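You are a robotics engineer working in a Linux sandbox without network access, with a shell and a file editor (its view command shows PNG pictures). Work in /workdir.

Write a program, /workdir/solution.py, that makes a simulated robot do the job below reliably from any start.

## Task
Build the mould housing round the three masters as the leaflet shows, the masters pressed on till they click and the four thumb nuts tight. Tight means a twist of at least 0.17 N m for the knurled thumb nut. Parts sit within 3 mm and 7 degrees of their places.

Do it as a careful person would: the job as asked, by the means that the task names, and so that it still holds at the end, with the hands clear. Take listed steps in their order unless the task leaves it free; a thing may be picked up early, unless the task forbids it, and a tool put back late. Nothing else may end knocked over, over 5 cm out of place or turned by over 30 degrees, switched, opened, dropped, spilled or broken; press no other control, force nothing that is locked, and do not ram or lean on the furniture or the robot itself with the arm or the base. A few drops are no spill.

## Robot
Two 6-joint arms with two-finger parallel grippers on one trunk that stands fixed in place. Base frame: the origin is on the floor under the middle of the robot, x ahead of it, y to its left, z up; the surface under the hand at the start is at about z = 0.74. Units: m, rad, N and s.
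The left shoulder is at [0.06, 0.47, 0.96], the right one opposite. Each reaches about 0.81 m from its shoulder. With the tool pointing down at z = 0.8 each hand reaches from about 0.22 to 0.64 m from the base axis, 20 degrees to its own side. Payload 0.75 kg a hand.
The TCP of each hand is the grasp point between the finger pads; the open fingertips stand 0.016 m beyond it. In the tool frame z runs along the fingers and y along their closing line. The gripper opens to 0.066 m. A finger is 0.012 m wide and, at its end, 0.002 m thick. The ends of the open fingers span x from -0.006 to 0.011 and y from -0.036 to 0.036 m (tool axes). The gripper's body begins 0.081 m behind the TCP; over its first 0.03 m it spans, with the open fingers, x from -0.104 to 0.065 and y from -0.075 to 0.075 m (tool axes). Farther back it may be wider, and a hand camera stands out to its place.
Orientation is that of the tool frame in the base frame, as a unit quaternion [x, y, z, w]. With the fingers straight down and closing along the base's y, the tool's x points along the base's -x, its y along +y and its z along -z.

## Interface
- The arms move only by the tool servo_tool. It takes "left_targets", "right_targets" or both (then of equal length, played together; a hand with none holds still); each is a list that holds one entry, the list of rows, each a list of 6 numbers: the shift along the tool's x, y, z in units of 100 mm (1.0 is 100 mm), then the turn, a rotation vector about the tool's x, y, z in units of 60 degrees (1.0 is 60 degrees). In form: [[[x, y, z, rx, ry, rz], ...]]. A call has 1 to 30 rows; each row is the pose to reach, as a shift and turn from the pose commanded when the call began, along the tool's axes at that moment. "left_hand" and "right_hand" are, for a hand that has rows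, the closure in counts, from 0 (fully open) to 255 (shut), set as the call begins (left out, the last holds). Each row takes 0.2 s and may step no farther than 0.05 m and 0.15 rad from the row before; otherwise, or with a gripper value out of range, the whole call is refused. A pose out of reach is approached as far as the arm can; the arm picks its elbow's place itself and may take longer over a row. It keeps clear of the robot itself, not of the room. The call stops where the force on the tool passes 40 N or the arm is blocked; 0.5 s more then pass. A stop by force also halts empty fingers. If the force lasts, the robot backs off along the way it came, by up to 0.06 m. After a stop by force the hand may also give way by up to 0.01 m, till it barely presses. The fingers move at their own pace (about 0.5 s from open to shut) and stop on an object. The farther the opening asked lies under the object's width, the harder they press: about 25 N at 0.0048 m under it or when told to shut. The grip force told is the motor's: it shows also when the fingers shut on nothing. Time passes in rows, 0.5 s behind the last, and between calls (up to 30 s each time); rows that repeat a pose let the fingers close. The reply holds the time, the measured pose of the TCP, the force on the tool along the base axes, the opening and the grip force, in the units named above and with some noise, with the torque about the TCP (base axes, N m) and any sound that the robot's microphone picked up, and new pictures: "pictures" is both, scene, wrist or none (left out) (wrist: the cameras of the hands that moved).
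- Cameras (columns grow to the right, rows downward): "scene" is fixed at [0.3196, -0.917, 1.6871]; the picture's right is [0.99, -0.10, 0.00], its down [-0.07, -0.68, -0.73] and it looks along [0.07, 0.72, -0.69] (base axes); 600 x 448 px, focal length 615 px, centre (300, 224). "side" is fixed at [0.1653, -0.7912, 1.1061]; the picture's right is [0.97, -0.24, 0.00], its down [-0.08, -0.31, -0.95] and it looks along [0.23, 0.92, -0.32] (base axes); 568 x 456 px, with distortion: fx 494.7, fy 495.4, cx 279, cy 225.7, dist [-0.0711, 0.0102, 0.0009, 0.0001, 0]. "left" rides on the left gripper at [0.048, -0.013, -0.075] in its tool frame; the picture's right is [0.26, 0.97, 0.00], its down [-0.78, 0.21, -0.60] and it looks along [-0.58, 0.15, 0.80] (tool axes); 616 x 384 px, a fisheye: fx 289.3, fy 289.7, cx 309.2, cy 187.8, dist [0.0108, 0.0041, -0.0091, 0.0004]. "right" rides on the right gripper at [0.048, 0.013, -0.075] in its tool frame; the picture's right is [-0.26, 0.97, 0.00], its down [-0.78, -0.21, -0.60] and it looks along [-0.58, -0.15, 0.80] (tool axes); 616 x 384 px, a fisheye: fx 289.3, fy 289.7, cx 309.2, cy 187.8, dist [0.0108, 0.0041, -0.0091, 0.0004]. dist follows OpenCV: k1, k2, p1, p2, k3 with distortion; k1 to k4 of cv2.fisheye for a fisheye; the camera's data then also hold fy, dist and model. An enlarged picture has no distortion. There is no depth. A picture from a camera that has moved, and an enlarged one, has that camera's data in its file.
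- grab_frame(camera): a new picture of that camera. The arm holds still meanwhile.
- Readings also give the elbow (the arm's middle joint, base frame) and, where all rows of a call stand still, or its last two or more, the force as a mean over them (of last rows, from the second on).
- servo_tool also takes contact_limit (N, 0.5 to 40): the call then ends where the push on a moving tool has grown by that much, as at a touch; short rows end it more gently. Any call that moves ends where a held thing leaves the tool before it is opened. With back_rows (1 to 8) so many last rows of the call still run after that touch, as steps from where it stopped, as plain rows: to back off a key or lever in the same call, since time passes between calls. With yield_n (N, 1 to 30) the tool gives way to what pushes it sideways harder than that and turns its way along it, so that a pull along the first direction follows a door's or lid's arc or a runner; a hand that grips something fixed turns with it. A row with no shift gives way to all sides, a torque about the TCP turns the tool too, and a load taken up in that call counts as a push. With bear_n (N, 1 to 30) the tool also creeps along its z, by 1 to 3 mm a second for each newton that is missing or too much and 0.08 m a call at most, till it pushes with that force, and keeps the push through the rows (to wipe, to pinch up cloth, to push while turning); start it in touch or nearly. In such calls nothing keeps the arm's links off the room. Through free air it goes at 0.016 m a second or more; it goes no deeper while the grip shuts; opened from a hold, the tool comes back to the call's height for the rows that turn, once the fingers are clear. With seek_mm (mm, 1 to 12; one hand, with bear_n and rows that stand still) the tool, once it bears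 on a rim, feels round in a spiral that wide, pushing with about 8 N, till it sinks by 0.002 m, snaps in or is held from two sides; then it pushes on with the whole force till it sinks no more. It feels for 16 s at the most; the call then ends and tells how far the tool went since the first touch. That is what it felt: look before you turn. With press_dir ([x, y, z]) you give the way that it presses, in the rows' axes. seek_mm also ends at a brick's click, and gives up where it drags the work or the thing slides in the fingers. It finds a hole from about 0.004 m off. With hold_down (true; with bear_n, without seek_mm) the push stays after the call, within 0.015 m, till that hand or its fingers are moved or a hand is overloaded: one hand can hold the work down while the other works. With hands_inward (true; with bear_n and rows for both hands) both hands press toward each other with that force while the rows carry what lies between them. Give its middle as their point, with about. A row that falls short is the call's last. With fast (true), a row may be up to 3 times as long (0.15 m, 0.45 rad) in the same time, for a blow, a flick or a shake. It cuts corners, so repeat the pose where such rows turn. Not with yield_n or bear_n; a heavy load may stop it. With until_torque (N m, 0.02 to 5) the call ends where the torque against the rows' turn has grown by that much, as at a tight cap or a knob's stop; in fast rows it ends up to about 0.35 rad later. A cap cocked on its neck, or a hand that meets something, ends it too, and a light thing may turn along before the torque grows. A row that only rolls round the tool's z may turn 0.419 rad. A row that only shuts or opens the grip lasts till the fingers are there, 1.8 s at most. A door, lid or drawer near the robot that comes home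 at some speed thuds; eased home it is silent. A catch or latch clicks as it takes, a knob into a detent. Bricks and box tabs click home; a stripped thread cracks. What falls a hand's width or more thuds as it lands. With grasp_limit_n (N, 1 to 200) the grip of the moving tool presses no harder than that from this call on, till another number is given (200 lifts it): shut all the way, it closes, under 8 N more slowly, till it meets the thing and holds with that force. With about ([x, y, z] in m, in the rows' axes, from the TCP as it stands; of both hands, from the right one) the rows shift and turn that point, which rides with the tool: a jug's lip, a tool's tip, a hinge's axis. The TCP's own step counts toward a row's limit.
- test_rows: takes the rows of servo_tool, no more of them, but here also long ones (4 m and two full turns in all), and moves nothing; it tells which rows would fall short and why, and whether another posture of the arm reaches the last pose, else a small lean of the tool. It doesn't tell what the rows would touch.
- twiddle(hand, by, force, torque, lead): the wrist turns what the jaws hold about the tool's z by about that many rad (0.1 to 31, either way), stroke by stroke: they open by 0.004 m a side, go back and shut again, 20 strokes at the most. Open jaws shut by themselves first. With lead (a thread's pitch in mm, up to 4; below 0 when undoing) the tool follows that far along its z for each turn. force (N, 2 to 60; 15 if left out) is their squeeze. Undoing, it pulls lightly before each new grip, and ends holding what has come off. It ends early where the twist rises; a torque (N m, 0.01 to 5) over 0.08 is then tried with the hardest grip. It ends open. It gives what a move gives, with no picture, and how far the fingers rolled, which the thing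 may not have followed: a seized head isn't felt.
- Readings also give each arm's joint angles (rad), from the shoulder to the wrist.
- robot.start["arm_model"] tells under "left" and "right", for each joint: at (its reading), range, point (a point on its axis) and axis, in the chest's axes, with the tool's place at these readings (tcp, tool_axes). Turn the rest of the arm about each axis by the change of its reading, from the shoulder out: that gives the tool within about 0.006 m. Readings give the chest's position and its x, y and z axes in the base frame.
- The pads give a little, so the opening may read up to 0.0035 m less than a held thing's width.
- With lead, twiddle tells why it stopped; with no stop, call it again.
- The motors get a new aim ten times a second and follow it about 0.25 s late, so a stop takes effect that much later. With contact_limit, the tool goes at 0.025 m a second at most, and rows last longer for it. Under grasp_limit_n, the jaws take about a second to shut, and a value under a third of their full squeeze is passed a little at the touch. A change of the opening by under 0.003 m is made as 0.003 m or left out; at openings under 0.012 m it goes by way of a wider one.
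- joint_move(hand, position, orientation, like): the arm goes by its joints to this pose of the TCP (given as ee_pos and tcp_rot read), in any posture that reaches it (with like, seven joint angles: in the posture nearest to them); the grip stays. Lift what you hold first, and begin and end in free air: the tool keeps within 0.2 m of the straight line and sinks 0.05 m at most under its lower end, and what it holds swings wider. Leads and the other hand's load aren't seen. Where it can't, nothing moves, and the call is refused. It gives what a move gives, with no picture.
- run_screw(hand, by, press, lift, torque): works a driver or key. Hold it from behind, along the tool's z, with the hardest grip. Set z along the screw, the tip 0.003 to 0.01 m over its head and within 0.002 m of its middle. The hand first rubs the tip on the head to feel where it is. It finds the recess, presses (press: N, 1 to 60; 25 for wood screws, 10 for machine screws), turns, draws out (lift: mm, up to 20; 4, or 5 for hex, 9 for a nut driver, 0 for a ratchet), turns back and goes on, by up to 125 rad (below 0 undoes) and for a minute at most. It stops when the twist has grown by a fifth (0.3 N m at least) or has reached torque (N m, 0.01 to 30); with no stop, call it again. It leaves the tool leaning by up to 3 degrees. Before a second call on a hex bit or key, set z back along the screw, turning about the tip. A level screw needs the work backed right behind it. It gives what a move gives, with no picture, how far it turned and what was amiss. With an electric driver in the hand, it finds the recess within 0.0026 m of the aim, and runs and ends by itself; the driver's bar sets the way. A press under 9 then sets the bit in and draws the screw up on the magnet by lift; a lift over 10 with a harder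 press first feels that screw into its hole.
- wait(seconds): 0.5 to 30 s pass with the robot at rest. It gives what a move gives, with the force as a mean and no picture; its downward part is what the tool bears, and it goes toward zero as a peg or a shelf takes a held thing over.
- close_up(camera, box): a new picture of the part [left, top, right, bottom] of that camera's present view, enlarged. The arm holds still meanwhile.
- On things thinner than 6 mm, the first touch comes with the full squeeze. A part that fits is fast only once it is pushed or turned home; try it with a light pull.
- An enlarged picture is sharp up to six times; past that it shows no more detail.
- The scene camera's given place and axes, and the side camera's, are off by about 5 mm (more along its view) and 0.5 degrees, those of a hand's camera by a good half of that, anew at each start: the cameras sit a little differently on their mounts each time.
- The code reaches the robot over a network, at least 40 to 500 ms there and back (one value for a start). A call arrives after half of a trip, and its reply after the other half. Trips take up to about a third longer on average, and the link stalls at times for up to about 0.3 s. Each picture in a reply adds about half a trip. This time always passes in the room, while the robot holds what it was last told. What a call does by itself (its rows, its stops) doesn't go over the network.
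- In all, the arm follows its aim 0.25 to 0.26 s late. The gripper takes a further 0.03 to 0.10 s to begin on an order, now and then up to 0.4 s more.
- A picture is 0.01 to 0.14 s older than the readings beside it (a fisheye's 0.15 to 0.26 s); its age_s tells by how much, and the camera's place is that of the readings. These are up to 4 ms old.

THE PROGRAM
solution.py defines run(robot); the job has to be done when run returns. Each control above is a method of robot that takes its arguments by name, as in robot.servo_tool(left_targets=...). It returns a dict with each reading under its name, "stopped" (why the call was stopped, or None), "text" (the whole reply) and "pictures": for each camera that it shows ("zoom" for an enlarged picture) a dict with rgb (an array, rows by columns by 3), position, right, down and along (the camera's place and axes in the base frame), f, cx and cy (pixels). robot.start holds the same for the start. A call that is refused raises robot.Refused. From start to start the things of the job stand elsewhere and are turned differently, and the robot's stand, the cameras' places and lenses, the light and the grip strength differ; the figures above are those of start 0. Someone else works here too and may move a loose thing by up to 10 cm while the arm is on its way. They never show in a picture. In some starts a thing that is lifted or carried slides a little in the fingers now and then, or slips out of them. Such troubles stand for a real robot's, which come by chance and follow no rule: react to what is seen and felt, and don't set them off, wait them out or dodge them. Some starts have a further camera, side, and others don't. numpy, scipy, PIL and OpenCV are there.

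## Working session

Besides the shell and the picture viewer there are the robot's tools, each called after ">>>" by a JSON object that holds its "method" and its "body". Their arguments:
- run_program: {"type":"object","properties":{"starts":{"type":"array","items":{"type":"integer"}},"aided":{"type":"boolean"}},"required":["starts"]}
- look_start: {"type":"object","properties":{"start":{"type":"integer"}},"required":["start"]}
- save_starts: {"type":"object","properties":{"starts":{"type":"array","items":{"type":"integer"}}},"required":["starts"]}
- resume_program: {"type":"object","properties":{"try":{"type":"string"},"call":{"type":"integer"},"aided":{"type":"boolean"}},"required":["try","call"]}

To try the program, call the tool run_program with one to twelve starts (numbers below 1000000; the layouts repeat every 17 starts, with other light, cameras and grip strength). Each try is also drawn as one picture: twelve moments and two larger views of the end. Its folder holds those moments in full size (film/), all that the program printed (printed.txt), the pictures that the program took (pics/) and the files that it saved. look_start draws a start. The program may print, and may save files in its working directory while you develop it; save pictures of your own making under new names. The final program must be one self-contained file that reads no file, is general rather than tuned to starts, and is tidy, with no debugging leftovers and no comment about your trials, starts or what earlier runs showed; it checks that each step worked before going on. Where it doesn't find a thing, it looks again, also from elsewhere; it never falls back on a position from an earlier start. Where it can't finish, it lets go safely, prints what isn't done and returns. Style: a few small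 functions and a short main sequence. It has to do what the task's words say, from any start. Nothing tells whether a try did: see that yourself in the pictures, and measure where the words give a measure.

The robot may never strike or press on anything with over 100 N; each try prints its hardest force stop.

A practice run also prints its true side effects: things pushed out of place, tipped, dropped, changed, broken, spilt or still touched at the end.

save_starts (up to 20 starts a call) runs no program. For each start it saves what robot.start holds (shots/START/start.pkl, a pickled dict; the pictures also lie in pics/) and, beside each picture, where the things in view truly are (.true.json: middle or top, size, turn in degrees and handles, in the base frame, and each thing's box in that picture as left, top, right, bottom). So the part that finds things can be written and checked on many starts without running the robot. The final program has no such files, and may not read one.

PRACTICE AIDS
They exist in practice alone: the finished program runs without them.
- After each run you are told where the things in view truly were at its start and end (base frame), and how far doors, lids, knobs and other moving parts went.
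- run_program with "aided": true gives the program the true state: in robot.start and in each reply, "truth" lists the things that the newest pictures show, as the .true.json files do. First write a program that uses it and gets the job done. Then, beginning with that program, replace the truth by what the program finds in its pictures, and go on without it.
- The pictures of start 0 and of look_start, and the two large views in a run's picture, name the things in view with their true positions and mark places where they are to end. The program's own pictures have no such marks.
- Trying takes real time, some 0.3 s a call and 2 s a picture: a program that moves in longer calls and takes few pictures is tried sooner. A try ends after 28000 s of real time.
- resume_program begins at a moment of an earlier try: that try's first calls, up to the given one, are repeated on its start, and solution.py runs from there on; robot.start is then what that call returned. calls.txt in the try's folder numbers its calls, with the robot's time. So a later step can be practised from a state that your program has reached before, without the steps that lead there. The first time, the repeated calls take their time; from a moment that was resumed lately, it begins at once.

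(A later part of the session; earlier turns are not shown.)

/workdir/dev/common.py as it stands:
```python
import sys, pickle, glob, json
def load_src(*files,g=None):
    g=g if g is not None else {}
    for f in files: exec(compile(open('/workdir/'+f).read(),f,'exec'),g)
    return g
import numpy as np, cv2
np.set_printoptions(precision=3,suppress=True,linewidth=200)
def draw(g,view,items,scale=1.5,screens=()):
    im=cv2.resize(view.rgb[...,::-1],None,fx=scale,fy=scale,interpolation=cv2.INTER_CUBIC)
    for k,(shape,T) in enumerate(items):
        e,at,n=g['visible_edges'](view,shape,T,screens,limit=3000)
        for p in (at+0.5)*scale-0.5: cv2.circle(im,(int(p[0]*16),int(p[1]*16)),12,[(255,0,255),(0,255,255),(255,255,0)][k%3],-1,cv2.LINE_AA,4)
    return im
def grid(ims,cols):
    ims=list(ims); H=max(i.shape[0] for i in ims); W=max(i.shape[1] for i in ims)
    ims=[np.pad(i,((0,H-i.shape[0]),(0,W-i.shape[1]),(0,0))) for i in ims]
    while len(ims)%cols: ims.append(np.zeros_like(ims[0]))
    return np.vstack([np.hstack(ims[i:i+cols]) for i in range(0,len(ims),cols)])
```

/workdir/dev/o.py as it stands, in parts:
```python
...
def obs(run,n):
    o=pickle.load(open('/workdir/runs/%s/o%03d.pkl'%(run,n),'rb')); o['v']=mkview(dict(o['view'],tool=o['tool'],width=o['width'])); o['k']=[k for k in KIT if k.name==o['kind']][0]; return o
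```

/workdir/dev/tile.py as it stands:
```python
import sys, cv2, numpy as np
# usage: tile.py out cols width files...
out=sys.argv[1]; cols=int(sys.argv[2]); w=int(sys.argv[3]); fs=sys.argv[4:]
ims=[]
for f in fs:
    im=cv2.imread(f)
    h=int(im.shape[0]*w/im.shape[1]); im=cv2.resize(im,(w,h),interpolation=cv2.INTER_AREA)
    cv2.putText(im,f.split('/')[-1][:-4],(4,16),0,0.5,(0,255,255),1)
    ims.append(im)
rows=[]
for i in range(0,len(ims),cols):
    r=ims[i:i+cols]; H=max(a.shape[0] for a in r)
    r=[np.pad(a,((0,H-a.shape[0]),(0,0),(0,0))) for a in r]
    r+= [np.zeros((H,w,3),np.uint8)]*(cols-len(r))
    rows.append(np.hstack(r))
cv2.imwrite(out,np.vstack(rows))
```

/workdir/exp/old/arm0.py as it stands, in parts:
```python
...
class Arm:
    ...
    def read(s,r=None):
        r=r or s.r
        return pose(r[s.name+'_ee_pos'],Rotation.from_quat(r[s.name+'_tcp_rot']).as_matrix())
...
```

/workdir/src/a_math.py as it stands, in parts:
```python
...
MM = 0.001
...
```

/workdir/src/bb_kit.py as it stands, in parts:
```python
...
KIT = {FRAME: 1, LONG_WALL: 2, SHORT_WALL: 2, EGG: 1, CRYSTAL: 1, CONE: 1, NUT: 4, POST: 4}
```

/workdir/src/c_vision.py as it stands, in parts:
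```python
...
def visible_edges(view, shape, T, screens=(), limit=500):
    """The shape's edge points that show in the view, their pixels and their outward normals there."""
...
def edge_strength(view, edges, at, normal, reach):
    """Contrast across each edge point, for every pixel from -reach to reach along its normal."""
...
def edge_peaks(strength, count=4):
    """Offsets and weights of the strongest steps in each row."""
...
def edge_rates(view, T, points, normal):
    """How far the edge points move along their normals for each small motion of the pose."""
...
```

```bash
cd /workdir; cat src/j_hands.py src/k_nuts.py
```

```text
# ---------------------------------------------------------------- fine motions

class Approach:
    """Toward a goal along a line in short steps, steered by the readings so that given points keep to that line."""

    EASE = np.array([1.3, 2, 3, 10, 10, 12]) * 1e-3

    def __init__(self, arm, goal, points=(FINGERTIP,), axis=UP):
        self.arm, self.goal, self.points, self.axis = arm, goal, np.array(points), axis
        self.focus = self.points.mean(0)
        self.across = np.eye(3) - np.outer(axis, axis)

    @property
    def height(self):
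        return (apply(self.arm.tool, self.focus) - apply(self.goal, self.focus)) @ self.axis

    @property
    def stray(self):
        return np.linalg.norm((apply(self.arm.tool, self.points) - apply(self.goal, self.points)) @ self.across, axis=1).max()

    def step(self, rise, gain=0.6):
        """Move along the line; sideways it is mostly the wrist that steers, as it has the least friction."""
        arm, along = self.arm, np.eye(3) - self.across
        rates = arm.rates(self.focus)
        miss = np.r_[(apply(self.goal, self.focus) - apply(arm.tool, self.focus)) @ self.across,
                     to_vector(self.goal @ inv(arm.tool))[3:]]
        care = (np.kron(np.diag([1, 0]), self.across / (0.3 * MM) ** 2 + along / (2 * MM) ** 2)
                + np.kron(np.diag([0, 1]), self.across / (0.45 * DEG) ** 2 + along / (0.15 * DEG) ** 2))
        steer = np.linalg.solve(rates.T @ care @ rates + np.diag(self.EASE ** -2), rates.T @ care @ miss)
        advance = np.linalg.solve(rates, np.r_[rise * self.axis, 0, 0, 0])
        if not arm.drive(arm.joints(arm.target) + gain * steer + advance):
            raise Trouble("the " + arm.name + " arm was stopped")

    def swoop(self, level, opening=None):
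        """Go to a level without steering."""
        end = pose(level * self.axis) @ self.goal
        count = int(max(gap(self.arm.tool, end) / np.array([10 * MM, 0.1]))) + 2
        if not self.arm.follow(between(self.arm.tool, end, np.arange(1, count + 1) / count), opening):
            raise Trouble("the " + self.arm.name + " arm was stopped")

    def sink(self, level, step=3 * MM):
        """Go on to a level; tells whether nothing was in the way."""
        mark, idle, free = self.height, 0, max(self.arm.load, 1.5)
        while self.height > level + 0.7 * MM:
            drop = np.clip(self.height - level, 1.2 * MM, step)
            self.step(-drop, 0.6 if self.arm.load < free + 2 else 0.2)
            idle += drop
            if self.height < mark - 0.8 * MM:
                mark, idle, free = self.height, 0, min(max(self.arm.load, 1.5), free + 0.5)
            if self.arm.load > free + 8 or idle > 5 * MM and self.arm.load > free + 3.5 or idle > 16 * MM:
                self.step(idle + 2 * MM, 0)
                return False
        return True

    def line_up(self, tolerance, tries=7):
        for _ in range(tries):
            if self.stray < tolerance:
                break
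            self.step(0, 0.7)

    def climb(self, level):
        for _ in range(20):
            if self.height > level:
                break
            self.step((8 if self.arm.load > -2 else 4.5) * MM)


# ---------------------------------------------------------------- picking and placing

def sight(bench, arm, thing, spread, turns=(np.eye(4),)):
    """Refine a thing's pose in a new picture, searching a little wider if need be; tells whether it matched."""
    view, shape, covers = arm.look(thing.corners, 25), thing.kind.shape, screens(bench, thing.T, thing)
    fit = fit_pose([view], shape, thing.T, spread, covers, (24, 14, 7, 4))
    if fit.support < FAIR_MATCH:
        slides = np.mgrid[-8:9, -8:9, 0:1].reshape(3, -1).T * 0.4 * np.sqrt(spread[:3, :3].trace() / 2)
        starts = [slid([view], shape, thing.T @ T, slides, 4, covers)[1] for T in turns]
        fits = [fit_pose([view], shape, T, spread, covers, (14, 7, 4)) for T in starts]
        fit = best_of([(fit.support + 0.05, fit)] + [(other.support, other) for other in fits])[1]
    debug_fit(bench, arm, view, thing, fit)
    if fit.support > GOOD_MATCH:
        thing.T = fit.T
    return fit.support > GOOD_MATCH


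def sight_lying(bench, arm, thing):
    """Refine the pose of a thing that lies on the ground."""
    tilt = 1.5 if gap(settled(bench, thing.kind, thing.T), thing.T)[1] < 2 * DEG else 5
    turns = inv(thing.T) @ about(thing.T[:3, 3], rot_z(np.array([0, -15, 15, -30, 30]) * DEG)) @ thing.T
    if not sight(bench, arm, thing, seen_from(thing.T, doubt((3, 3, tilt / 2), (tilt, tilt, 5))), turns):
        raise Trouble("the " + thing.kind.name + " is not where it was")


def track_plate(bench, arm, point, spread=2):
    """Measure anew where the plate stands, as it can slide; the picture is taken round a point of it."""
    view = arm.look(point + block((-35, 35), (-35, 35), (-35, 0)))
    covers = [(thing.kind.shape, thing.T) for thing in bench.things]
    fit = fit_pose([view], PLATE, bench.plate, doubt((spread, spread, 0.02), (0.005, 0.005, spread / 3)), covers, (24, 14, 7, 4))
    debug_plate(bench, view, fit, covers)
    if fit.support > 0.45:
        bench.move_plate(fit.T)
    return fit.support


def inspect(bench, arm):
    """Measure how the part sits in the fingers."""
    thing = arm.held
    thing.T = arm.tool @ arm.hold
    turns = inv(arm.hold) @ about(PINCH, rot_y(np.array([0, -10, 10, -20, 20, -32, 32]) * DEG)) @ arm.hold
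    if not arm.holding or not sight(bench, arm, thing, seen_from(arm.hold, doubt((1.5, 0.4, 1.5), (1, 4, 1))), turns):
        raise Trouble("the " + thing.kind.name + " is not seen in the hand")
    arm.hold = inv(arm.tool) @ thing.T


def close_on(arm, thing, like, number):
    """Shut the fingers on a thing, which comes to lie square and midway between them."""
    kind = thing.kind
    arm.grip(0)
    arm.grip(0)
    if abs(arm.width + 1.5 * MM - kind.widths[number]) > 3.5 * MM:
        raise Trouble("the fingers missed the " + kind.name)
    hold = inv(arm.tool) @ thing.T @ kind.likes[like]
    pinch = hold @ kind.grasps[number] @ pose(PINCH)
    squared = about(pinch[:3, 3], swing(pinch[:3, 1], (0, 1, 0)))
    arm.held, arm.hold = thing, shift(y=-pinch[1, 3]) @ squared @ hold


def pick(bench, arm, thing, like, number):
    kind = thing.kind
    grasp = kind.likes[like] @ kind.grasps[number]
    park(bench, bench.other(arm))
    top = thing.corners[:, 2].max() - apply(thing.T @ grasp, FINGERTIP)[2]
    travel(bench, arm, raised(arm, thing.T @ grasp, top + 18 * MM), kind.widths[number] + 2 * SPARE)
    sight_lying(bench, arm, thing)
    like = gap(thing.T @ kind.likes, arm.tool @ inv(kind.grasps[number]))[1].argmin()
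    approach = Approach(arm, thing.T @ kind.likes[like] @ kind.grasps[number])
    approach.swoop(top + 4 * MM)
    approach.sink(6 * MM, 6 * MM)
    approach.sink(0)
    if approach.height > 3 * MM:
        approach.swoop(top + 18 * MM)
        raise Trouble("the fingers cannot get round the " + kind.name)
    approach.line_up(1.2 * MM, 3)
    close_on(arm, thing, like, number)
    approach.climb(14 * MM if kind.tone == "blue" else 4 * MM)
    approach.swoop(35 * MM)
    inspect(bench, arm)


def let_go(bench, arm, spare=SPARE):
    """Open the fingers and draw them up clear of the part."""
    thing, approach = arm.held, Approach(arm, arm.tool)
    thing.T, arm.held = arm.tool @ arm.hold, None
    arm.follow(arm.tool[None], arm.width + 1.5 * MM + 2 * spare, 2)
    top = thing.corners[:, 2].max() - apply(arm.tool, FINGERTIP)[2]
    approach.climb(min(top, 12 * MM))
    approach.swoop(top + 20 * MM)


def bring(bench, arm, T, entry):
    """Carry the part to just above a pose and see how it sits in the fingers."""
    travel(bench, arm, shift(z=entry + 20 * MM) @ T @ inv(arm.hold))
    inspect(bench, arm)


def lowering(arm, T):
    """The approach that takes the held part down to a pose, steered by its lowest points."""
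    corners = arm.held.kind.shape.corners
    heights = apply(T, corners)[:, 2]
    return Approach(arm, T @ inv(arm.hold), apply(arm.hold, corners[heights < heights.min() + 2 * MM]))


def put_down(bench, arm, T):
    bring(bench, arm, T, 0)
    thing, approach = arm.held, lowering(arm, T)
    approach.swoop(7 * MM)
    approach.sink(-4 * MM)
    let_go(bench, arm)
    thing.T = settled(bench, thing.kind, thing.T)
    sight_lying(bench, arm, thing)


def hand_over(bench, giver, T, like, number):
    """Pass a wall to the other hand in the air."""
    taker, thing = bench.other(giver), giver.held
    grasp = thing.kind.likes[like] @ thing.kind.grasps[number]
    travel(bench, giver, T @ inv(giver.hold))
    inspect(bench, giver)
    travel(bench, taker, thing.T @ grasp @ shift(z=-45 * MM), 24 * MM)
    sight(bench, taker, thing, doubt(1.5, 1))
    goal = thing.T @ grasp
    approach = Approach(taker, goal, axis=-goal[:3, 2])
    approach.swoop(8 * MM)
    approach.line_up(2 * MM, 3)
    approach.swoop(0)
    approach.line_up(1 * MM, 4)
    close_on(taker, thing, like, number)
    giver.held = None
    giver.grip(24 * MM)
    Approach(giver, giver.tool, axis=-giver.tool[:3, 2]).swoop(50 * MM)
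    park(bench, giver)
    inspect(bench, taker)
    return taker


def insert(bench, arm, slot, seat):
    """Lower the part into its slot, lifting it and aiming anew each time it catches."""
    for other in bench.arms:
        other.heard = ""
    for attempt in range(8):
        aside = rot_z(2.4 * attempt)[:3, 0] * 0.45 * MM * np.sqrt(max(attempt - 1, 0))
        bring(bench, arm, bench.plate @ seat, slot.entry)
        track_plate(bench, arm, apply(bench.plate, seat[:3, 3]))
        approach = lowering(arm, pose(aside) @ bench.plate @ seat)
        approach.swoop(slot.entry + 10 * MM)
        approach.sink(slot.entry + 2.5 * MM, 2 * MM)
        approach.line_up(0.5 * MM)
        debug_step(approach, "gate")
        if approach.sink(slot.entry - 4 * MM, 1.5 * MM):
            approach.sink(min(6 * MM, slot.entry), 7 * MM)
            approach.sink(-5 * MM, 2.5 * MM)
        debug_step(approach, "end")
        if approach.height < 2.2 * MM:
            return
        approach.climb(slot.entry + 3 * MM)
    raise Trouble("the " + slot.kind.name + " does not go in")


def clicked(bench):
    return any(sound in arm.heard for arm in bench.arms for sound in ("snap", "click"))


def press_home(bench, thing):
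    """Press a master on with both fingertips on its shoulders, harder and harder till it clicks."""
    kind, relief = thing.kind, bench.relief(thing)
    holds = np.array([T @ shift(np.sign(T[2, 0].round(3)) * 4 * MM) for T, _, _ in grasps(0, [(0, 0, kind.shoulder[1])], ANGLES[:4])])
    holds = (kind.likes[:, None] @ holds).reshape(-1, 4, 4)
    costs = [strain(arm, relief, thing.T @ holds, 2 * kind.shoulder[0] * MM) + 4 * (1 + holds[:, 2, 2]) for arm in bench.arms]
    costs += np.array([0.15 * gap(arm.tool, thing.T @ holds)[1] + 3 * gap(arm.tool, thing.T)[0] for arm in bench.arms])
    side, number = np.unravel_index(costs.argmin(), costs.shape)
    arm = bench.arms[side]
    park(bench, bench.other(arm))
    travel(bench, arm, shift(z=32 * MM) @ thing.T @ holds[number], 2 * kind.shoulder[0] * MM)
    sight(bench, arm, thing, doubt((1.5, 1.5, 0.1), (0.3, 0.3, 0.01 if kind.round else 2)))
    approach = Approach(arm, thing.T @ holds[number])
    approach.swoop(16 * MM)
    approach.sink(3 * MM)
    approach.line_up(1 * MM, 3)
    approach.sink(-2 * MM, 2 * MM)
    aim, give = arm.joints(arm.target), -arm.rates(FINGERTIP)[2] / STIFFNESS
    for force in range(4, 37, 4):
        if clicked(bench) or approach.stray > 5 * MM or arm.load > 32 or not arm.drive(aim + np.outer([force - 2, force], give)):
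            break
        debug_step(approach, "press %d" % force)
    arm.follow(arm.tool[None], rest=2)
    arm.grip(arm.width + 12 * MM)
    approach.swoop(35 * MM)


# ---------------------------------------------------------------- screwing the nuts down

PITCH, NUT_SEAT, TIGHT = 0.8 * MM, 57.5 * MM, 0.17
ARC_STEP, NUT_OPENING = 7.5 * DEG, 38 * MM


def longest_run(flags):
    edges = np.flatnonzero(np.diff(np.r_[0, flags, 0])).reshape(-1, 2)
    return slice(*max(edges, key=np.ptp, default=(0, 0)))


def stroke_arc(bench, arm, thing):
    """The longest clockwise sweep of grasps round a nut's axis that an arm can make, relative to the nut's middle."""
    relief, best = bench.relief(thing), (0, None)
    seated = shift(*thing.T[:2, 3], bench.plate[2, 3] + NUT_SEAT)
    for grasp, _, lean in grasps(0, [(0, 0, 0.5)], (0, 15, 30, 40, 50, 60)):
        arc = rot_z(-np.arange(96) * ARC_STEP) @ grasp @ shift(0 if lean else 3 * MM)
        fine = np.minimum(arm.slack(seated @ arc), arm.slack(shift(z=25 * MM) @ seated @ arc)) > 0.08
        fine &= arm.joints(seated @ arc)[:, 2] > 0.55
        fine &= relief.room(shift(z=-1.5 * MM) @ seated @ arc, hand_points(19)) == 3
        fine[1:] &= abs(np.diff(arm.joints(seated @ arc), axis=0)).max(1) < 0.3
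        arc = arc[longest_run(fine)][:37]
        merit = len(arc) * (1 - lean / 150)
        if merit > best[0]:
            best = merit, arc
    return best + (arm,)


def twist(arm, centre):
    """The torque about the upright through a point that works against a clockwise turn, the joints' friction included."""
    force, moment = (np.array(arm.reply[arm.name + name]) for name in ("_force", "_moment"))
    return (moment + np.cross(arm.tool[:3, 3] - centre, force))[2]


class Strokes:
    """One hand at a nut on its stud: it grips, turns along an arc, lets go and goes back."""

    def __init__(self, bench, arm, thing, arc):
        self.bench, self.arm, self.thing, self.arc, self.at = bench, arm, thing, arc, len(arc) // 2
        self.turned, self.twists = 0, []
        travel(bench, arm, shift(z=25 * MM) @ self.pose(self.at), NUT_OPENING)
        self.look()
        approach = Approach(arm, self.pose(self.at))
        approach.swoop(10 * MM)
        approach.sink(0.5 * MM)

    @property
    def height(self):
        return self.thing.T[2, 3] - self.bench.plate[2, 3]

    def pose(self, at):
        return pose(self.thing.T[:3, 3]) @ rot_z(-at * ARC_STEP) @ self.arc[0]

    def look(self):
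        before = self.thing.T
        if not sight(self.bench, self.arm, self.thing, doubt((2.5, 2.5, 0.7), (0.3, 0.3, 0.01))):
            raise Trouble("the nut is not seen on its stud")
        moved, self.thing.T = self.thing.T, before
        self.bench.move_plate(shift(*(moved - before)[:2, 3]) @ self.bench.plate)
        self.thing.T = moved

    def move(self, end, opening=None):
        """Go to a place on the arc; if the grip is to change, the fingers first get time for that."""
        stops = np.linspace(self.at, end, int(np.ceil(abs(end - self.at))) + 1)
        stops = np.r_[stops[:1].repeat(0 if opening is None else 3), stops[1:]]
        done, self.at = self.arm.follow(self.pose(stops), opening, free=bool(opening)), end
        if not done and self.arm.width > 15 * MM:
            raise Trouble("the " + self.arm.name + " arm was stopped at a nut")

    def regrip(self, at, look=False):
        self.move(at, NUT_OPENING)
        if look:
            self.look()
        approach = Approach(self.arm, self.pose(at))
        debug_step(approach, "regrip")
        if approach.height < -3 * MM:
            approach.climb(-2.5 * MM)
        if approach.height > 2.5 * MM:
            approach.sink(1 * MM)
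        approach.line_up((1.2 if look else 2.5) * MM, 2)

    def turn(self, end, opening=None):
        """Turn the nut on, and give the twist that it then answers with."""
        angle = (end - self.at) * ARC_STEP
        self.move(end, opening)
        self.turned += angle
        self.thing.T = shift(z=-np.clip(self.height - NUT_SEAT, 0, angle * PITCH / (2 * np.pi))) @ self.thing.T
        self.twists.append(twist(self.arm, self.thing.T[:3, 3]))
        debug_turn(self)
        return self.twists[-1]

    def stroke(self, look):
        """A whole stroke, in pieces; tells whether the nut seems to have met the frame."""
        self.regrip(0, look)
        piece = 4 if self.turned > 5 * 2 * np.pi - len(self.arc) * ARC_STEP else 12
        ends = np.linspace(0, len(self.arc) - 1, (len(self.arc) - 2) // piece + 2)[1:]
        return any(self.turn(end, 0 if end == ends[0] else None) > 0.21 for end in ends)

    def wrench(self):
        """Turn slowly in a fresh grip, and give the twist beyond the joints' friction."""
        friction = np.percentile(self.twists, 30)
        self.regrip(len(self.arc) / 2 - 1.5, True)
        twists = [self.turn(self.at + 0.55, None if k else 0) for k in range(4)]
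        return np.mean(sorted(twists)[1:]) - friction

    def leave(self):
        self.arm.follow(self.arm.tool[None], NUT_OPENING, 2)
        Approach(self.arm, self.arm.tool).swoop(25 * MM)


def screw_down(bench, thing):
    """Run a nut down and tighten it till it twice answers with more than the twist asked for."""
    merit, arc, arm = max((stroke_arc(bench, arm, thing) for arm in bench.arms), key=lambda option: option[0])
    if merit < 2:
        raise Trouble("no hand can turn the nut")
    park(bench, bench.other(arm))
    strokes, met, firm = Strokes(bench, arm, thing, arc), False, 0
    for count in range(1, 120):
        if met:
            net = strokes.wrench()
            debug_wrench(strokes, net)
            met, firm = net > 0.06 or firm > 0, firm + (net > TIGHT + 0.03)
        else:
            met = strokes.stroke(count % 6 == 0)
        if firm == 2 or strokes.turned > 8.5 * 2 * np.pi:
            break
    strokes.leave()
    strokes.look()
    if firm < 2 or strokes.height > NUT_SEAT + 1.5 * MM:
        raise Trouble("the nut does not get tight")
```

```bash
cd /workdir; cat src/m_main.py exp/lib.py; cat dev/lg.sh dev/sv.py dev/o.py
```

```text
# ---------------------------------------------------------------- the job

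def get_ready(bench):
    """Find the base plate, calibrate both arms on it and find all the parts."""
    left, right = bench.arms
    park(bench, right)
    bench.calibration = Calibration(bench.arms, find_plate(bench, left))
    bench.board = bench.plate = bench.calibration.plate
    for arm in bench.arms:
        park(bench, bench.other(arm))
        calibrate(bench, arm)
    take_stock(bench)


def loose(bench, kind):
    return [thing for thing in bench.things if thing.kind is kind and thing.slot is None]


def fit_between_posts(bench, slot):
    """Set a wall's slot midway between its two posts as they truly stand."""
    posts = apply(inv(bench.plate), [thing.T[:3, 3] for thing in bench.things if thing.kind is POST])
    ends = apply(slot.T, np.outer((1, -1), (0, slot.kind.half[1], 0)))
    a, b = posts[np.linalg.norm(posts - ends[:, None], axis=2).argmin(1)]
    slot.T = shift(*(a + b)[:2] / 2, slot.T[2, 3]) @ rot_z(np.arctan2(*(a - b)[1::-1]) - np.pi / 2)


def carry(bench, thing, slot):
    """Take a part into its slot, gripping it anew on the way as often as it takes; gives the hand that holds it."""
    for _ in range(5):
        plan = Plan(bench, thing, slot)
        cost, arm, like, number = plan.first_grasp()
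        debug_plan(thing, cost, arm, number)
        if cost == np.inf:
            break
        pick(bench, arm, thing, like, number)
        move, goal = plan.next_move(arm)
        if move == "pass":
            arm = hand_over(bench, arm, *goal)
            move, goal = plan.next_move(arm)
        debug_move(arm, move, goal, number)
        if move == "seat":
            insert(bench, arm, slot, goal)
            return arm
        put_down(bench, arm, goal)
    raise Trouble("no way is found to take the " + thing.kind.name + " to its place")


def sits(bench, thing, slot):
    """Whether a part is in a slot, to judge by its last sighting."""
    distance, angle = gap(thing.T @ thing.kind.likes, bench.plate @ slot.T)
    return distance[0] < 3.5 * MM + 3 * MM * (thing.kind is NUT) and angle.min() < 10 * DEG


def seat(bench, slot):
    """Put a part into its slot, let it go and see that it stays."""
    if slot.kind.tone == "blue":
        fit_between_posts(bench, slot)
    things = loose(bench, slot.kind)
    thing = next((thing for thing in things if sits(bench, thing, slot)), None)
    if not things:
        raise Trouble("no " + slot.kind.name + " is found")
    if thing is None:
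        thing = things[0] if len(things) == 1 else min(things, key=lambda thing: Plan(bench, thing, slot).first_grasp()[0])
        arm = carry(bench, thing, slot)
        let_go(bench, arm)
        seats = bench.plate @ slot.T @ thing.kind.likes
        thing.T = seats[gap(seats, thing.T)[1].argmin()]
        if not sight(bench, arm, thing, doubt((1.2, 1.2, 0.2), (0.3, 0.3, 2))) or not sits(bench, thing, slot):
            raise Trouble("the " + slot.kind.name + " is not seen in its place")
    slot.thing, thing.slot = thing, slot


def fill(bench, slot):
    """One line of the leaflet: the part in its place and, if it is to be, pressed on or screwed tight."""
    if slot.thing is None:
        seat(bench, slot)
    if slot.kind.shoulder and not clicked(bench):
        press_home(bench, slot.thing)
        if not clicked(bench):
            raise Trouble("the " + slot.kind.name + " does not click")
    if slot.kind is NUT:
        screw_down(bench, slot.thing)
    slot.done = True


def set_aside(bench, arm):
    """Lay what a hand still holds on the nearest free place that it can reach."""
    thing = arm.held
    Approach(arm, arm.tool).climb(25 * MM)
    relief, level = bench.relief(thing), settled(bench, thing.kind, arm.tool @ arm.hold)
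    level = pose((0, 0, level[2, 3] - apply(level, thing.kind.shape.corners)[:, 2].min()), level[:3, :3])
    poses = (free_spots(bench, relief)[:, None] @ rot_z(np.arange(24) * 15 * DEG) @ level).reshape(-1, 4, 4)
    costs = strain(arm, relief, poses @ inv(arm.hold), arm.width) + 9 * (relief.room(shift(z=MM) @ poses, thing.kind.shape.skin(4 * MM)) < 3)
    put_down(bench, arm, poses[costs.argmin()])


def free_hands(bench):
    """Let go of everything safely and take both hands out of the way."""
    for arm in bench.arms:
        if arm.holding:
            with contextlib.suppress(Trouble):
                set_aside(bench, arm)
        arm.held = None
        if gap(arm.tool, rest_pose(arm))[0] > 0.03:
            arm.grip(min(arm.width + 14 * MM, OPENING))
            arm.follow(arm.way(arm.tool, raised(arm, arm.tool, 0.06), 10 * MM), free=False)
    for arm in sorted(bench.arms, key=lambda arm: -arm.tool[2, 3]):
        park(bench, arm)


def persist(bench, step, *arguments, tries=5):
    """Do a step; after a mishap free the hands, look at everything anew and try again."""
    for attempt in range(tries):
        try:
            if attempt:
                free_hands(bench)
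            if attempt and not bench.blind:
                take_stock(bench)
            return step(bench, *arguments)
        except (Trouble, bench.robot.Refused) as trouble:
            print("Mishap:", trouble)
            debug_trouble(bench)
    raise Trouble("too many mishaps")


def run(robot):
    bench, slots = Bench(robot), leaflet()
    try:
        persist(bench, get_ready, tries=3)
        for slot in slots:
            persist(bench, fill, slot)
    except Trouble:
        print("Not done:", ", ".join(slot.kind.name for slot in slots if not slot.done))
    with contextlib.suppress(Trouble):
        persist(bench, free_hands, tries=2)


import pickle, time, os, traceback
np.set_printoptions(precision=1,suppress=True,linewidth=200)
KINDS={'egg':EGG,'cone':CONE,'crystal':CRYSTAL,'post':POST,'long':LONG_WALL,'short':SHORT_WALL,'frame':FRAME,'nut':NUT}
def v6(T): return to_vector(T)*([1000]*3+[1/DEG]*3)
class Counted:
    def __init__(s,robot,n=0): s.r,s.n,s.start,s.Refused=robot,n,robot.start,robot.Refused; s.t=robot.start['time']; s.truth=None
    def __getattr__(s,k):
        f=getattr(s.r,k)
        def g(**kw):
            s.n+=1; r=f(**kw); s.t=r.get('time',s.t)
            if r.get('stopped'): log('   STOP',k,r['stopped'],[l for l in r['text'].split('\n') if not l.startswith(('left_','right_','chest','time','left joints','right joints'))])
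            for l in r['text'].split('\n'):
                if l.startswith('heard'): log('   ',l)
            return r
        return g
ROB=[None]; LOG=open('log.txt','w',buffering=1)
def log(*a): print('[%d %.0f]'%(ROB[0].n,ROB[0].t),*a,file=LOG)
def save_state(bench,slots,f):
    pickle.dump(dict(n=bench.robot.n,plate=bench.plate,droop=[a.droop for a in bench.arms],cal=(bench.calibration.x,bench.calibration.eyes,bench.calibration.sightings),arms=[(a.errors,a.eye,a.aim,a.hold,bench.things.index(a.held) if a.held else None) for a in bench.arms],
      things=[(t.kind.name,t.T,None if t.slot is None else slots.index(t.slot)) for t in bench.things],slots=[(s.T,s.done) for s in slots],pics={k:v for k,v in bench.robot.start['pictures'].items() if k in('left','right')}),open(f,'wb'))
def load_state(robot,f):
    S=pickle.load(open(f,'rb')); robot.start['pictures']=S['pics']; robot.n=S.get('n',0); b=Bench(robot); b.blind=False; slots=leaflet()
    b.calibration=Calibration(b.arms,np.eye(4)); b.calibration.x,b.calibration.eyes,b.calibration.sightings=S['cal']
    b.board=b.calibration.plate; b.plate=S.get('plate',b.board)
    for s,(T,d) in zip(slots,S.get('slots',[])): s.T,s.done=T,d
    for a,d in zip(b.arms,S.get('droop',[])): a.droop=d
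    for n,T,sl in S['things']:
        t=Thing([k for k in KINDS.values() if k.name==n][0],T); b.things.append(t)
        if sl is not None: t.slot=slots[sl]; slots[sl].thing=t
    for a,(e,eye,aim,hold,k) in zip(b.arms,S['arms']): a.errors,a.eye,a.aim,a.hold=e,eye,aim,hold; a.held=None if k is None else b.things[k]; a.adrift=False
    return b,slots
NS=[0]
def snap(view,items=(),tag=''):
    im=view.rgb[...,::-1].copy()
    for k,(shape,T) in enumerate(items):
        e,at,n=visible_edges(view,shape,T,[x for x in items if x[1] is not T],limit=1500)
        for p in at: cv2.circle(im,(int(p[0]*16),int(p[1]*16)),10,[(255,0,255),(0,255,255),(255,255,0)][k%3],-1,cv2.LINE_AA,4)
    cv2.putText(im,tag,(5,18),0,.6,(0,0,255),2); NS[0]+=1; cv2.imwrite('s%03d.jpg'%NS[0],im)
def rel(bench,T):
    R=inv(bench.board)@T; return np.r_[R[:3,3]*1000,np.arccos(np.clip(R[2,2],-1,1))/DEG,np.arctan2(*(R[1::-1,2] if abs(R[2,2])<.9 else R[1::-1,0]))/DEG]
def err(arm,T): return np.r_[(arm.tool[:3,3]-T[:3,3])*1000,v6(arm.tool@inv(T))[3:]]
def truth(bench,thing):
    tr=bench.robot.grab_frame(camera='scene').get('truth') or []
    key=[n for n,v in KINDS.items() if v is thing.kind][0]; c=[t for t in tr if key in t['name']]
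    if not c: return None
    P=np.round((bench.board[:3,3]-(.47,.04,.763))/.05)*.05+(.47,.04,.763)
    t=min(c,key=lambda t:np.linalg.norm(t['centre']-P-rel(bench,thing.T)[:3]*MM))
    return np.r_[(t['centre']-P)*1000,t['tilt'],t['yaw']]
OBS=[]
def keep(view): return {k:v for k,v in vars(view).items() if k not in('screens','slopes')}
def debug_fit(bench,arm,view,thing,fit):
    tag='%d %s %s'%(NS[0]+1,thing.kind.name,'held' if arm.held is thing else '')
    snap(view,[(thing.kind.shape,fit.T)],tag); log('  ',tag,'fit',rel(bench,fit.T),'sup %.2f'%fit.support,fit.count,'change',v6(inv(thing.T)@fit.T))
    pickle.dump(dict(kind=thing.kind.name,T=fit.T,T0=thing.T,held=arm.held is thing,view=keep(view),width=arm.width,tool=arm.tool,plate=bench.plate,things=[(t.kind.name,t.T) for t in bench.things if t is not thing],board=bench.board),open('o%03d.pkl'%NS[0],'wb'))
def debug_plate(bench,view,fit,covers):
    view.screens=view.screens+covers; snap(view,[(PLATE,fit.T)],'%d plate'%(NS[0]+1)); log('  ',NS[0],'plate',rel(bench,fit.T),'sup %.2f'%fit.support,fit.count)
def debug_step(ap,tag): (steplog if tag=='regrip' else log)('    %s h %.1f stray %.2f load %.1f w %.1f'%(tag,ap.height*1000,ap.stray*1000,ap.arm.load,ap.arm.width*1000))
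STEPS=open('steps.txt','w',buffering=1)
def steplog(s): print('[%d]'%ROB[0].n,s,file=STEPS)
_step=Approach.step
def step(self,rise,gain=.6):
    _step(self,rise,gain); a=self.arm; steplog('%s dz %.1f h %.1f miss %s rot %s load %.1f w %.1f'%(a.name[0],rise*1000,self.height*1000,(apply(a.tool,self.focus)-apply(self.goal,self.focus))[:2]*1000,v6(a.tool@inv(self.goal))[3:],a.load,a.width*1000))
Approach.step=step
def debug_turn(s): steplog('   turn %.0f %s tw %.2f w %.1f'%(s.turned/DEG,err(s.arm,s.pose(s.at))[:3],s.twists[-1],s.arm.width*1000))
def debug_wrench(s,net): log('   WRENCH %.3f'%net,' '.join('%.2f'%t for t in s.twists[-4:]),'turned %.0f'%(s.turned/DEG),s.arm.name,len(s.arc),'lean %.0f'%(np.arccos(-s.arc[0,2,2])/DEG))
def debug_stock(bench,survey):
    log('STOCK',len(survey.views),'views; missing',[(k.name,missing(bench,k)) for k in KIT if missing(bench,k)],'cpu %.0f'%time.process_time())
    log('   '+'; '.join('%s %s'%(t.kind.name,rel(bench,t.T).round().astype(int).tolist()) for t in bench.things if t.slot is None))
    pickle.dump(dict(views=[keep(w)|dict(tool=w.screens[0][1]) for w in survey.views],board=bench.board,plate=bench.plate,things=[(t.kind.name,t.T,t.slot is not None) for t in bench.things]),open('survey%d.pkl'%bench.robot.n,'wb'))
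def debug_plan(thing,cost,arm,number): log(' plan',thing.kind.name,'cost %.1f'%cost,arm.name,'angle',thing.kind.angles[number],'cpu %.0f'%time.process_time())
def debug_move(arm,move,goal,number): log('  ',move,arm.name,'lean %.0f'%(np.arccos(np.clip(-(goal@inv(arm.hold))[2,2],-1,1))/DEG),v6(goal)[:3])
def debug_trouble(bench):
    log('TROUBLE',' < '.join('%s:%d'%(f.name,f.lineno) for f in traceback.extract_tb(sys.exc_info()[2])[::-1]),sys.exc_info()[1]); TROUBLES.append(1)
    if len(TROUBLES)>MAXTROUBLE: raise SystemError('enough')
import sys
TROUBLES=[]; MAXTROUBLE=8; RESUME=None; LAST=99
def run(robot):
    robot=ROB[0]=Counted(robot)
    try:
        if RESUME: bench,slots=load_state(robot,'/workdir/runs/'+RESUME)
        else:
            bench,slots=Bench(robot),leaflet(); persist(bench,get_ready,tries=3); C=bench.calibration; log('plate',v6(bench.plate),'res %.2f'%np.std(C.misses(C.x)[31:]))
        for k,slot in enumerate(slots):
            if k>LAST: break
            if slot.done: continue
            save_state(bench,slots,'state%d.pkl'%k); log('=== slot',k,slot.kind.name)
            persist(bench,fill,slot)
        save_state(bench,slots,'state%d.pkl'%(k+(k<=LAST)))
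        persist(bench,free_hands,tries=2); log('DONE'); print('DONE')
    except (Trouble,SystemError) as e: log('GAVE UP',e); print('GAVE UP at',k)
    print('calls',robot.n,'time %.0f'%robot.t,'cpu %.0f'%time.process_time())
#!/bin/bash
# compact log: dev/lg.sh RUN [from-call] [to-call]
awk -v a=${2:-0} -v b=${3:-999999} '{n=substr($1,2)+0; if(n>=a&&n<=b) print}' /workdir/runs/$1/log.txt | grep -v '\]    frame \[' | sed -E 's/^\[([0-9]+) [0-9]+\] +/\1 /; s/\[ +/[/g; s/ +/ /g; s/\. / /g; s/ \]/]/g; s/ cpu [0-9]+//; s/ < fill:.*persist:[0-9]+//; s/; the commanded.*//' | cut -c1-170
import sys; sys.path.insert(0,'/workdir/dev')
from common import *
import glob,os
g=load_src(*sorted(os.path.relpath(f,'/workdir') for f in glob.glob('/workdir/src/[a-p]*.py')))
globals().update({k:v for k,v in g.items() if not k.startswith('__')})
STARTS=[0,1,2,3,4,6,7,8,9,10,15,16]
def mkview(d):
    v=View.__new__(View); v.__dict__.update(d); v.slopes={}; v.screens=[(finger_shape(round(d.get('width',.066)/2/MM)),d['tool'])]; return v
def load(s):
    D=pickle.load(open('/workdir/runs/024_start%d/survey.pkl'%s,'rb')); return [mkview(d) for d in D['views']],D['board'],D['truth'],D
KN={'egg':EGG,'cone':CONE,'crystal':CRYSTAL,'post':POST,'long':LONG_WALL,'short':SHORT_WALL,'frame':FRAME,'nut':NUT}
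def truths(T,B):
    fr=[t for t in T if 'frame' in t['name']][0]['centre']; P=np.array([fr[0]-.04,fr[1]-.23,.763]); out=[]
    for t in T:
        k=[v for n,v in KN.items() if n in t['name']]
        if not k: continue
        p=np.array(t['centre'])-P
        if not any(o[0] is k[0] and np.linalg.norm(o[1]-p)<.005 for o in out): out.append((k[0],p,t['yaw'],t['tilt']))
    return out
exec(open('/workdir/dev/sv.py').read())
def obs(run,n):
    o=pickle.load(open('/workdir/runs/%s/o%03d.pkl'%(run,n),'rb')); o['v']=mkview(dict(o['view'],tool=o['tool'],width=o['width'])); o['k']=[k for k in KIT if k.name==o['kind']][0]; return o
```

```bash
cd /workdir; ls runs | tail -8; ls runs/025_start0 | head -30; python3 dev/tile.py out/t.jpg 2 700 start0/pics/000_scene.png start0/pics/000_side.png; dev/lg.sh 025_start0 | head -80
```

```text
024_start8
024_start9
025_start0
025_start10
025_start11
025_start16
025_start3
025_start8
calls.txt
film
film.png
log.txt
o001.pkl
o002.pkl
o003.pkl
o005.pkl
o006.pkl
o007.pkl
o008.pkl
o009.pkl
o010.pkl
o011.pkl
o012.pkl
o013.pkl
o014.pkl
o015.pkl
o016.pkl
o018.pkl
o019.pkl
o020.pkl
o021.pkl
pics
printed.txt
s001.jpg
s002.jpg
s003.jpg
s004.jpg
s005.jpg
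71 STOCK 15 views; missing []
71 plate [469.2 41 763.1 0 0 0] res 0.63
71 === slot 0 egg
71 plan egg cost 5.9 right angle 45
74 1 egg fit [-129 -64.4 -1 104.5 -171.9] sup 0.50 82 change [2.2 0.3 -0.8 0.3 -0.5 -0.2]
89 2 egg held fit [-126.7 -65.2 34.3 105.5 -172] sup 0.50 73 change [0.1 -0.6 -1.4 0.2 -0.7 -0]
89 seat right lean 46 [0 40 17.5]
92 3 egg held fit [-2.2 40.2 43.4 1.1 -150.2] sup 0.52 69 change [-0.2 -0 -0.2 0.4 -1 0]
93 4 plate [-0 -0.3 -0 0 0] sup 0.89 89
99 gate h 8.0 stray 0.44 load 3.5 w 24.0
111 end h -2.9 stray 2.72 load 10.6 w 24.0
118 5 egg fit [-0 40.4 17.4 0.2 -150] sup 0.27 74 change [-0.3 -0.6 -0.1 0 0.2 0]
118 TROUBLE seat:1866 the egg is not seen in its place
149 STOCK 12 views; missing []
151 6 egg fit [0.5 40.4 17 0.2 -148.6] sup 0.38 84 change [0.8 -1 -0 0.2 0 -0]
162 press 4 h -3.1 stray 0.24 load 9.0 w 20.7
163 press 8 h -4.5 stray 0.66 load 10.4 w 21.1
164 press 12 h -4.8 stray 1.31 load 14.0 w 20.9
165 press 16 h -7.1 stray 2.79 load 16.1 w 21.6
166 press 20 h -8.1 stray 3.37 load 18.5 w 21.9
167 heard: snap
167 press 24 h -9.4 stray 3.02 load 19.3 w 22.3
170 === slot 1 crystal
170 plan crystal cost 6.3 right angle 45
173 7 crystal fit [-106.9 85 0.3 90.7 -95.9] sup 0.40 217 change [0.8 1 0.1 0.7 -0.7 -0.1]
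188 8 crystal held fit [-107.2 85.1 34.1 90.8 -95.5] sup 0.46 170 change [0.1 -0.4 -0.4 0.6 -0.1 0.3]
188 rest right lean 45 [324.1 85.9 769.1]
190 9 crystal held fit [-144.1 49.9 70.4 2 119.9] sup 0.46 168 change [-0 -0.1 0.1 -0.8 0.2 -0.1]
201 10 crystal fit [-146.5 40.9 17.8 1.7 119.7] sup 0.14 150 change [-0.6 2.1 -0.2 -1.6 -0.6 -0]
201 TROUBLE sight_lying:1497 < put_down:1586 < carry:1841 < seat:1861 the crystal is not where it was
232 STOCK 12 views; missing []
232 plan crystal cost 1.0 left angle 15
235 11 crystal fit [-145.4 41.3 6.7 0.1 119.9] sup 0.53 211 change [-0.8 0.6 0.7 -0 0.1 -1]
249 12 crystal held fit [-145.4 42.2 42 0.2 -120.4] sup 0.42 133 change [0.4 0.2 -0.5 0.3 -0.1 -0.1]
249 seat left lean 15 [0 0 18.5]
251 13 crystal held fit [-1.6 -0 42.2 0.2 -60.4] sup 0.35 133 change [0.1 -0 -0.1 -0.1 -0 -0.1]
251 TROUBLE inspect:1517 < bring:1569 < insert:1618 < carry:1839 < seat:1861 the crystal is not seen in the hand
293 STOCK 12 views; missing []
293 plan crystal cost 0.9 left angle 15
296 14 crystal fit [-163.9 192.9 6.3 0.2 29.7] sup 0.53 209 change [-1.2 -0.9 0.3 -0.2 0 -1.2]
309 15 crystal held fit [-161.4 192.2 42.1 0.1 -150.6] sup 0.40 146 change [-0.2 0.2 0.4 -0.2 -0.4 -0.2]
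309 seat left lean 15 [0 0 18.5]
311 16 crystal held fit [-2.6 0.4 42.3 0.8 -60.2] sup 0.37 146 change [0.4 0.1 -0.6 -0.2 0.4 -0.1]
312 17 plate [0 0.2 0 0 0.1] sup 0.77 144
320 gate h 5.2 stray 0.33 load 1.8 w 21.4
329 end h 0.4 stray 1.22 load 7.2 w 21.4
336 18 crystal fit [0.4 0.5 18.9 0.3 -58.9] sup 0.48 211 change [-0.1 0.4 0.4 -0.1 0.3 1]
339 19 crystal fit [0.3 0.4 18.9 0.3 -58.8] sup 0.49 215 change [0.1 -0.1 0 -0 -0 0.1]
351 press 4 h 1.0 stray 0.39 load 6.2 w 14.5
352 press 8 h 0.6 stray 2.00 load 9.4 w 14.6
353 press 12 h -0.1 stray 2.24 load 12.7 w 14.8
354 press 16 h -0.5 stray 2.16 load 14.5 w 15.1
355 press 20 h -0.7 stray 2.59 load 19.3 w 15.5
356 press 24 h -1.1 stray 3.01 load 22.0 w 15.8
357 press 28 h -1.1 stray 3.59 load 26.1 w 15.8
358 press 32 h -1.2 stray 3.61 load 29.9 w 15.8
359 press 36 h -1.1 stray 4.01 load 31.7 w 15.8
362 TROUBLE fill:1877 < persist:1916 the crystal does not click
395 STOCK 12 views; missing []
397 20 crystal fit [0.3 0.2 18.9 0.4 -67.4] sup 0.42 218 change [0.2 -0.1 0 -0.1 0 -8.6]
412 press 4 h -3.8 stray 3.98 load 8.5 w 15.0
413 press 8 h -9.3 stray 0.93 load 10.5 w 14.6
414 press 12 h -9.7 stray 0.82 load 13.2 w 14.8
415 press 16 h -9.3 stray 1.88 load 17.3 w 15.0
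416 press 20 h -9.4 stray 2.39 load 20.8 w 15.0
417 press 24 h -9.8 stray 2.03 load 21.9 w 15.1
418 press 28 h -11.5 stray 3.81 load 24.9 w 15.8
419 press 32 h -11.9 stray 3.92 load 26.6 w 16.0
420 press 36 h -12.3 stray 3.65 load 29.4 w 16.2
421 STOP servo_tool stopped in row 4 (left hand): the held thing left the tool
423 TROUBLE fill:1877 < persist:1916 the crystal does not click
454 STOCK 12 views; missing []
456 21 crystal fit [0.2 -0.6 18.9 0.4 -67] sup 0.02 216 change [0.7 -0.5 -0 0 -0 0.4]
465 press 4 h -3.1 stray 1.61 load 6.9 w 13.6
466 press 8 h -3.1 stray 3.12 load 9.5 w 13.4
467 press 12 h -3.2 stray 3.42 load 12.6 w 13.4
468 press 16 h -3.2 stray 3.36 load 16.9 w 13.4
469 press 20 h -3.3 stray 3.34 load 19.4 w 13.3
470 press 24 h -3.5 stray 3.32 load 21.1 w 12.8
471 press 28 h -3.6 stray 3.33 load 27.0 w 12.8
```

View /workdir/out/t.jpg

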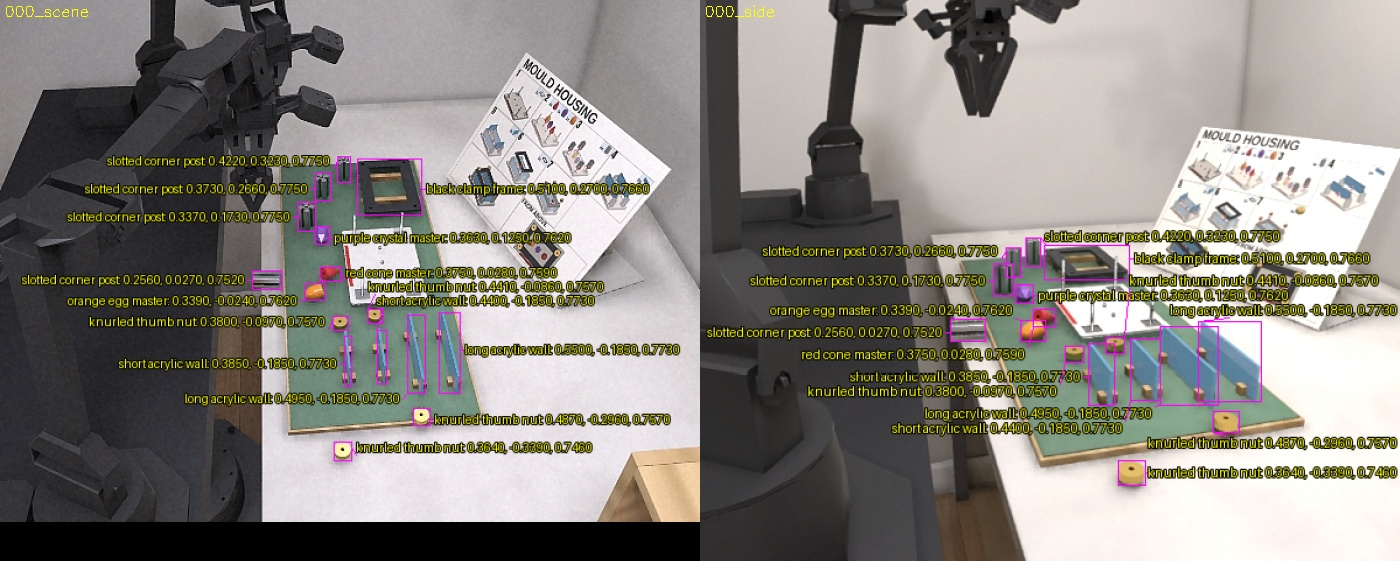

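```bash
cd /workdir; cat > dev/t_egg.py <<'EOF'
exec(open('/workdir/dev/o.py').read())
# residuals of toned outline points of egg/cone/crystal against model height
import collections
for name in ('egg','cone','crystal'):
    R=collections.defaultdict(list); n=0
    for f in sorted(glob.glob('/workdir/runs/025_*/o*.pkl')):
        run=f.split('/')[-2]; o=obs(run,int(f[-7:-4]))
        if o['kind']!=name: continue
        v,k=o['v'],o['k']; cov=[([q for q in KIT if q.name==nm][0].shape,T) for nm,T in o['things'] if np.linalg.norm(T[:3,3]-o['T'][:3,3])<.13]
        e,at,nr=visible_edges(v,k.shape,o['T'],cov,2000)
        if len(e)<20: continue
        off,w=edge_peaks(edge_strength(v,e,at,nr,8),1); r=np.linalg.norm(edge_rates(v,o['T'],e['at'],nr)[:,:3],axis=1)*MM
        m=(e['tone']>0)&(w[:,0]>.5)
        if m.sum()<15: continue
        n+=1
        for z,d in zip(e['at'][m,2],off[m,0]/r[m]): R[int(np.floor(z/MM/3))*3].append(d)
        if n<3: print(name,'px/mm %.1f'%r.mean())
    print(name,n,' '.join('%d:%.2f(%.2f)'%(z,np.median(R[z]),np.median(abs(np.array(R[z])-np.median(R[z])))) for z in sorted(R)))
EOF
python3 dev/t_egg.py; ls dev; sed -n 1,40p dev/ba.py
```

```text
egg px/mm 6.0
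egg px/mm 5.0
egg 33 -18:-0.01(0.05) -15:-0.02(0.09) -6:-0.03(0.10) -3:-0.09(0.09) 0:-0.14(0.09) 3:-0.06(0.11) 6:-0.06(0.07) 9:-0.02(0.09) 12:-0.08(0.11) 15:0.04(0.09)
cone px/mm 6.4
cone px/mm 5.8
cone 14 -18:-0.01(0.04) -15:-0.03(0.04) -12:-0.02(0.03) -9:-0.01(0.03) -6:-0.12(0.07) -3:-0.08(0.05) 0:-0.10(0.04) 3:-0.05(0.05) 6:-0.02(0.05) 9:-0.02(0.05) 12:0.00(0.04) 15:0.03(0.03) 18:-0.02(0.06)
crystal px/mm 6.9
crystal px/mm 6.6
crystal 40 -18:-0.02(0.03) -15:0.08(0.05) -12:0.01(0.09) -9:-0.02(0.04) -6:-0.01(0.03) -3:-0.01(0.02) 0:-0.01(0.04) 3:-0.02(0.06) 6:-0.01(0.03) 9:-0.10(0.02) 12:-0.03(0.02) 15:0.06(0.03) 18:0.03(0.02)
an1.py
ba.py
cal0.py
cal1.py
common.py
dyn1.py
dyn2.py
dyn3.py
dyn4.py
dyn5.py
ed.py
fing0.py
fing1.py
hand0.py
kin0.py
lag.py
lag2.py
leaf.py
lg.sh
montage.py
mosaic.py
o.py
parts0.py
parts1.py
plate0.py
plate1.py
plot.py
show9.py
show_sv.py
stiff.py
sv.py
t_cal.py
t_egg.py
t_find.py
t_maps.py
t_mos.py
t_plan.py
tile.py
truths.py
from common import *
from scipy.spatial import cKDTree
def bundle(g,builder,P,free,obs,schedule=((14,4),(10,2.5),(7,1.5),(5,1),(4,.7),(4,.7)),pose_sd=(20,8),quiet=False,tie=None):
    """obs: list of [views, T, screens]; refines P[free] and every T"""
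    ve,es,ep,er,apply,inv,fv=[g[k] for k in 'visible_edges edge_strength edge_peaks edge_rates apply inv from_vector'.split()]
    P=dict(P); n=len(free)
    for reach,width in schedule:
        S=builder(P); D=[]
        for k in free:
            for eps in (1e-3,-1e-3):
                Q=dict(P); Q[k]+=eps; e=builder(Q).edges
                if len(e)==len(S.edges): break
            D.append((e['at']-S.edges['at'])/eps if len(e)==len(S.edges) else 0*S.edges['at'])
        D=np.array(D); tree=cKDTree(S.edges['at']); data=[]
        for o in obs:
            A=[];B=[];O=[];W=[]
            for v in o[0]:
                e,at,nm=ve(v,S,o[1],o[2] if len(o)>2 else (),limit=1500)
                if len(e)<5: continue
                idx=tree.query(e['at'])[1]; loc=inv(v.T)@o[1]
                off,w=ep(es(v,e,at,nm,reach))
                A.append(er(v,o[1],e['at'],nm)); O.append(off); W.append(w)
                B.append(((v.project(apply(loc,e['at']+D[:,idx]*1e-2))-at)*nm).sum(2).T/1e-2)
            data.append([np.concatenate(x) for x in (A,B,O,W)]+[np.zeros(6)] if A else None)
        dp=np.zeros(n); pr=np.linalg.inv(g['doubt'](*pose_sd))
        for it in range(6):
            H=np.eye(n)*1e-2; b=np.zeros(n); keep=[]; sup=[]
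            for d in data:
                if d is None: keep.append(None); sup.append(0); continue
                A,B,O,W,x=d
                miss=O-(A@x+B@dp)[:,None]; s=W*np.exp(-.5*(miss/width)**2); sup.append((W*np.exp(-.5*miss**2)).max(1).mean()); s/=s.sum(1,keepdims=True)+.1
                t=s.sum(1); y=(s*O).sum(1)
                Hxx=A.T@(A*t[:,None])+pr; Hxp=A.T@(B*t[:,None]); Hi=np.linalg.inv(Hxx)
                H+=B.T@(B*t[:,None])-Hxp.T@Hi@Hxp; b+=B.T@y-Hxp.T@Hi@(A.T@y); keep.append((Hi,Hxp,A.T@y))
            dp=np.linalg.solve(H,b)
            for d,k in zip(data,keep):
                if d is not None: d[4]=k[0]@(k[2]-k[1]@dp)
        for k,d in zip(free,dp): P[k]+=d
        for o,d in zip(obs,data):
            if d is not None: o[1]=o[1]@fv(d[4])
```

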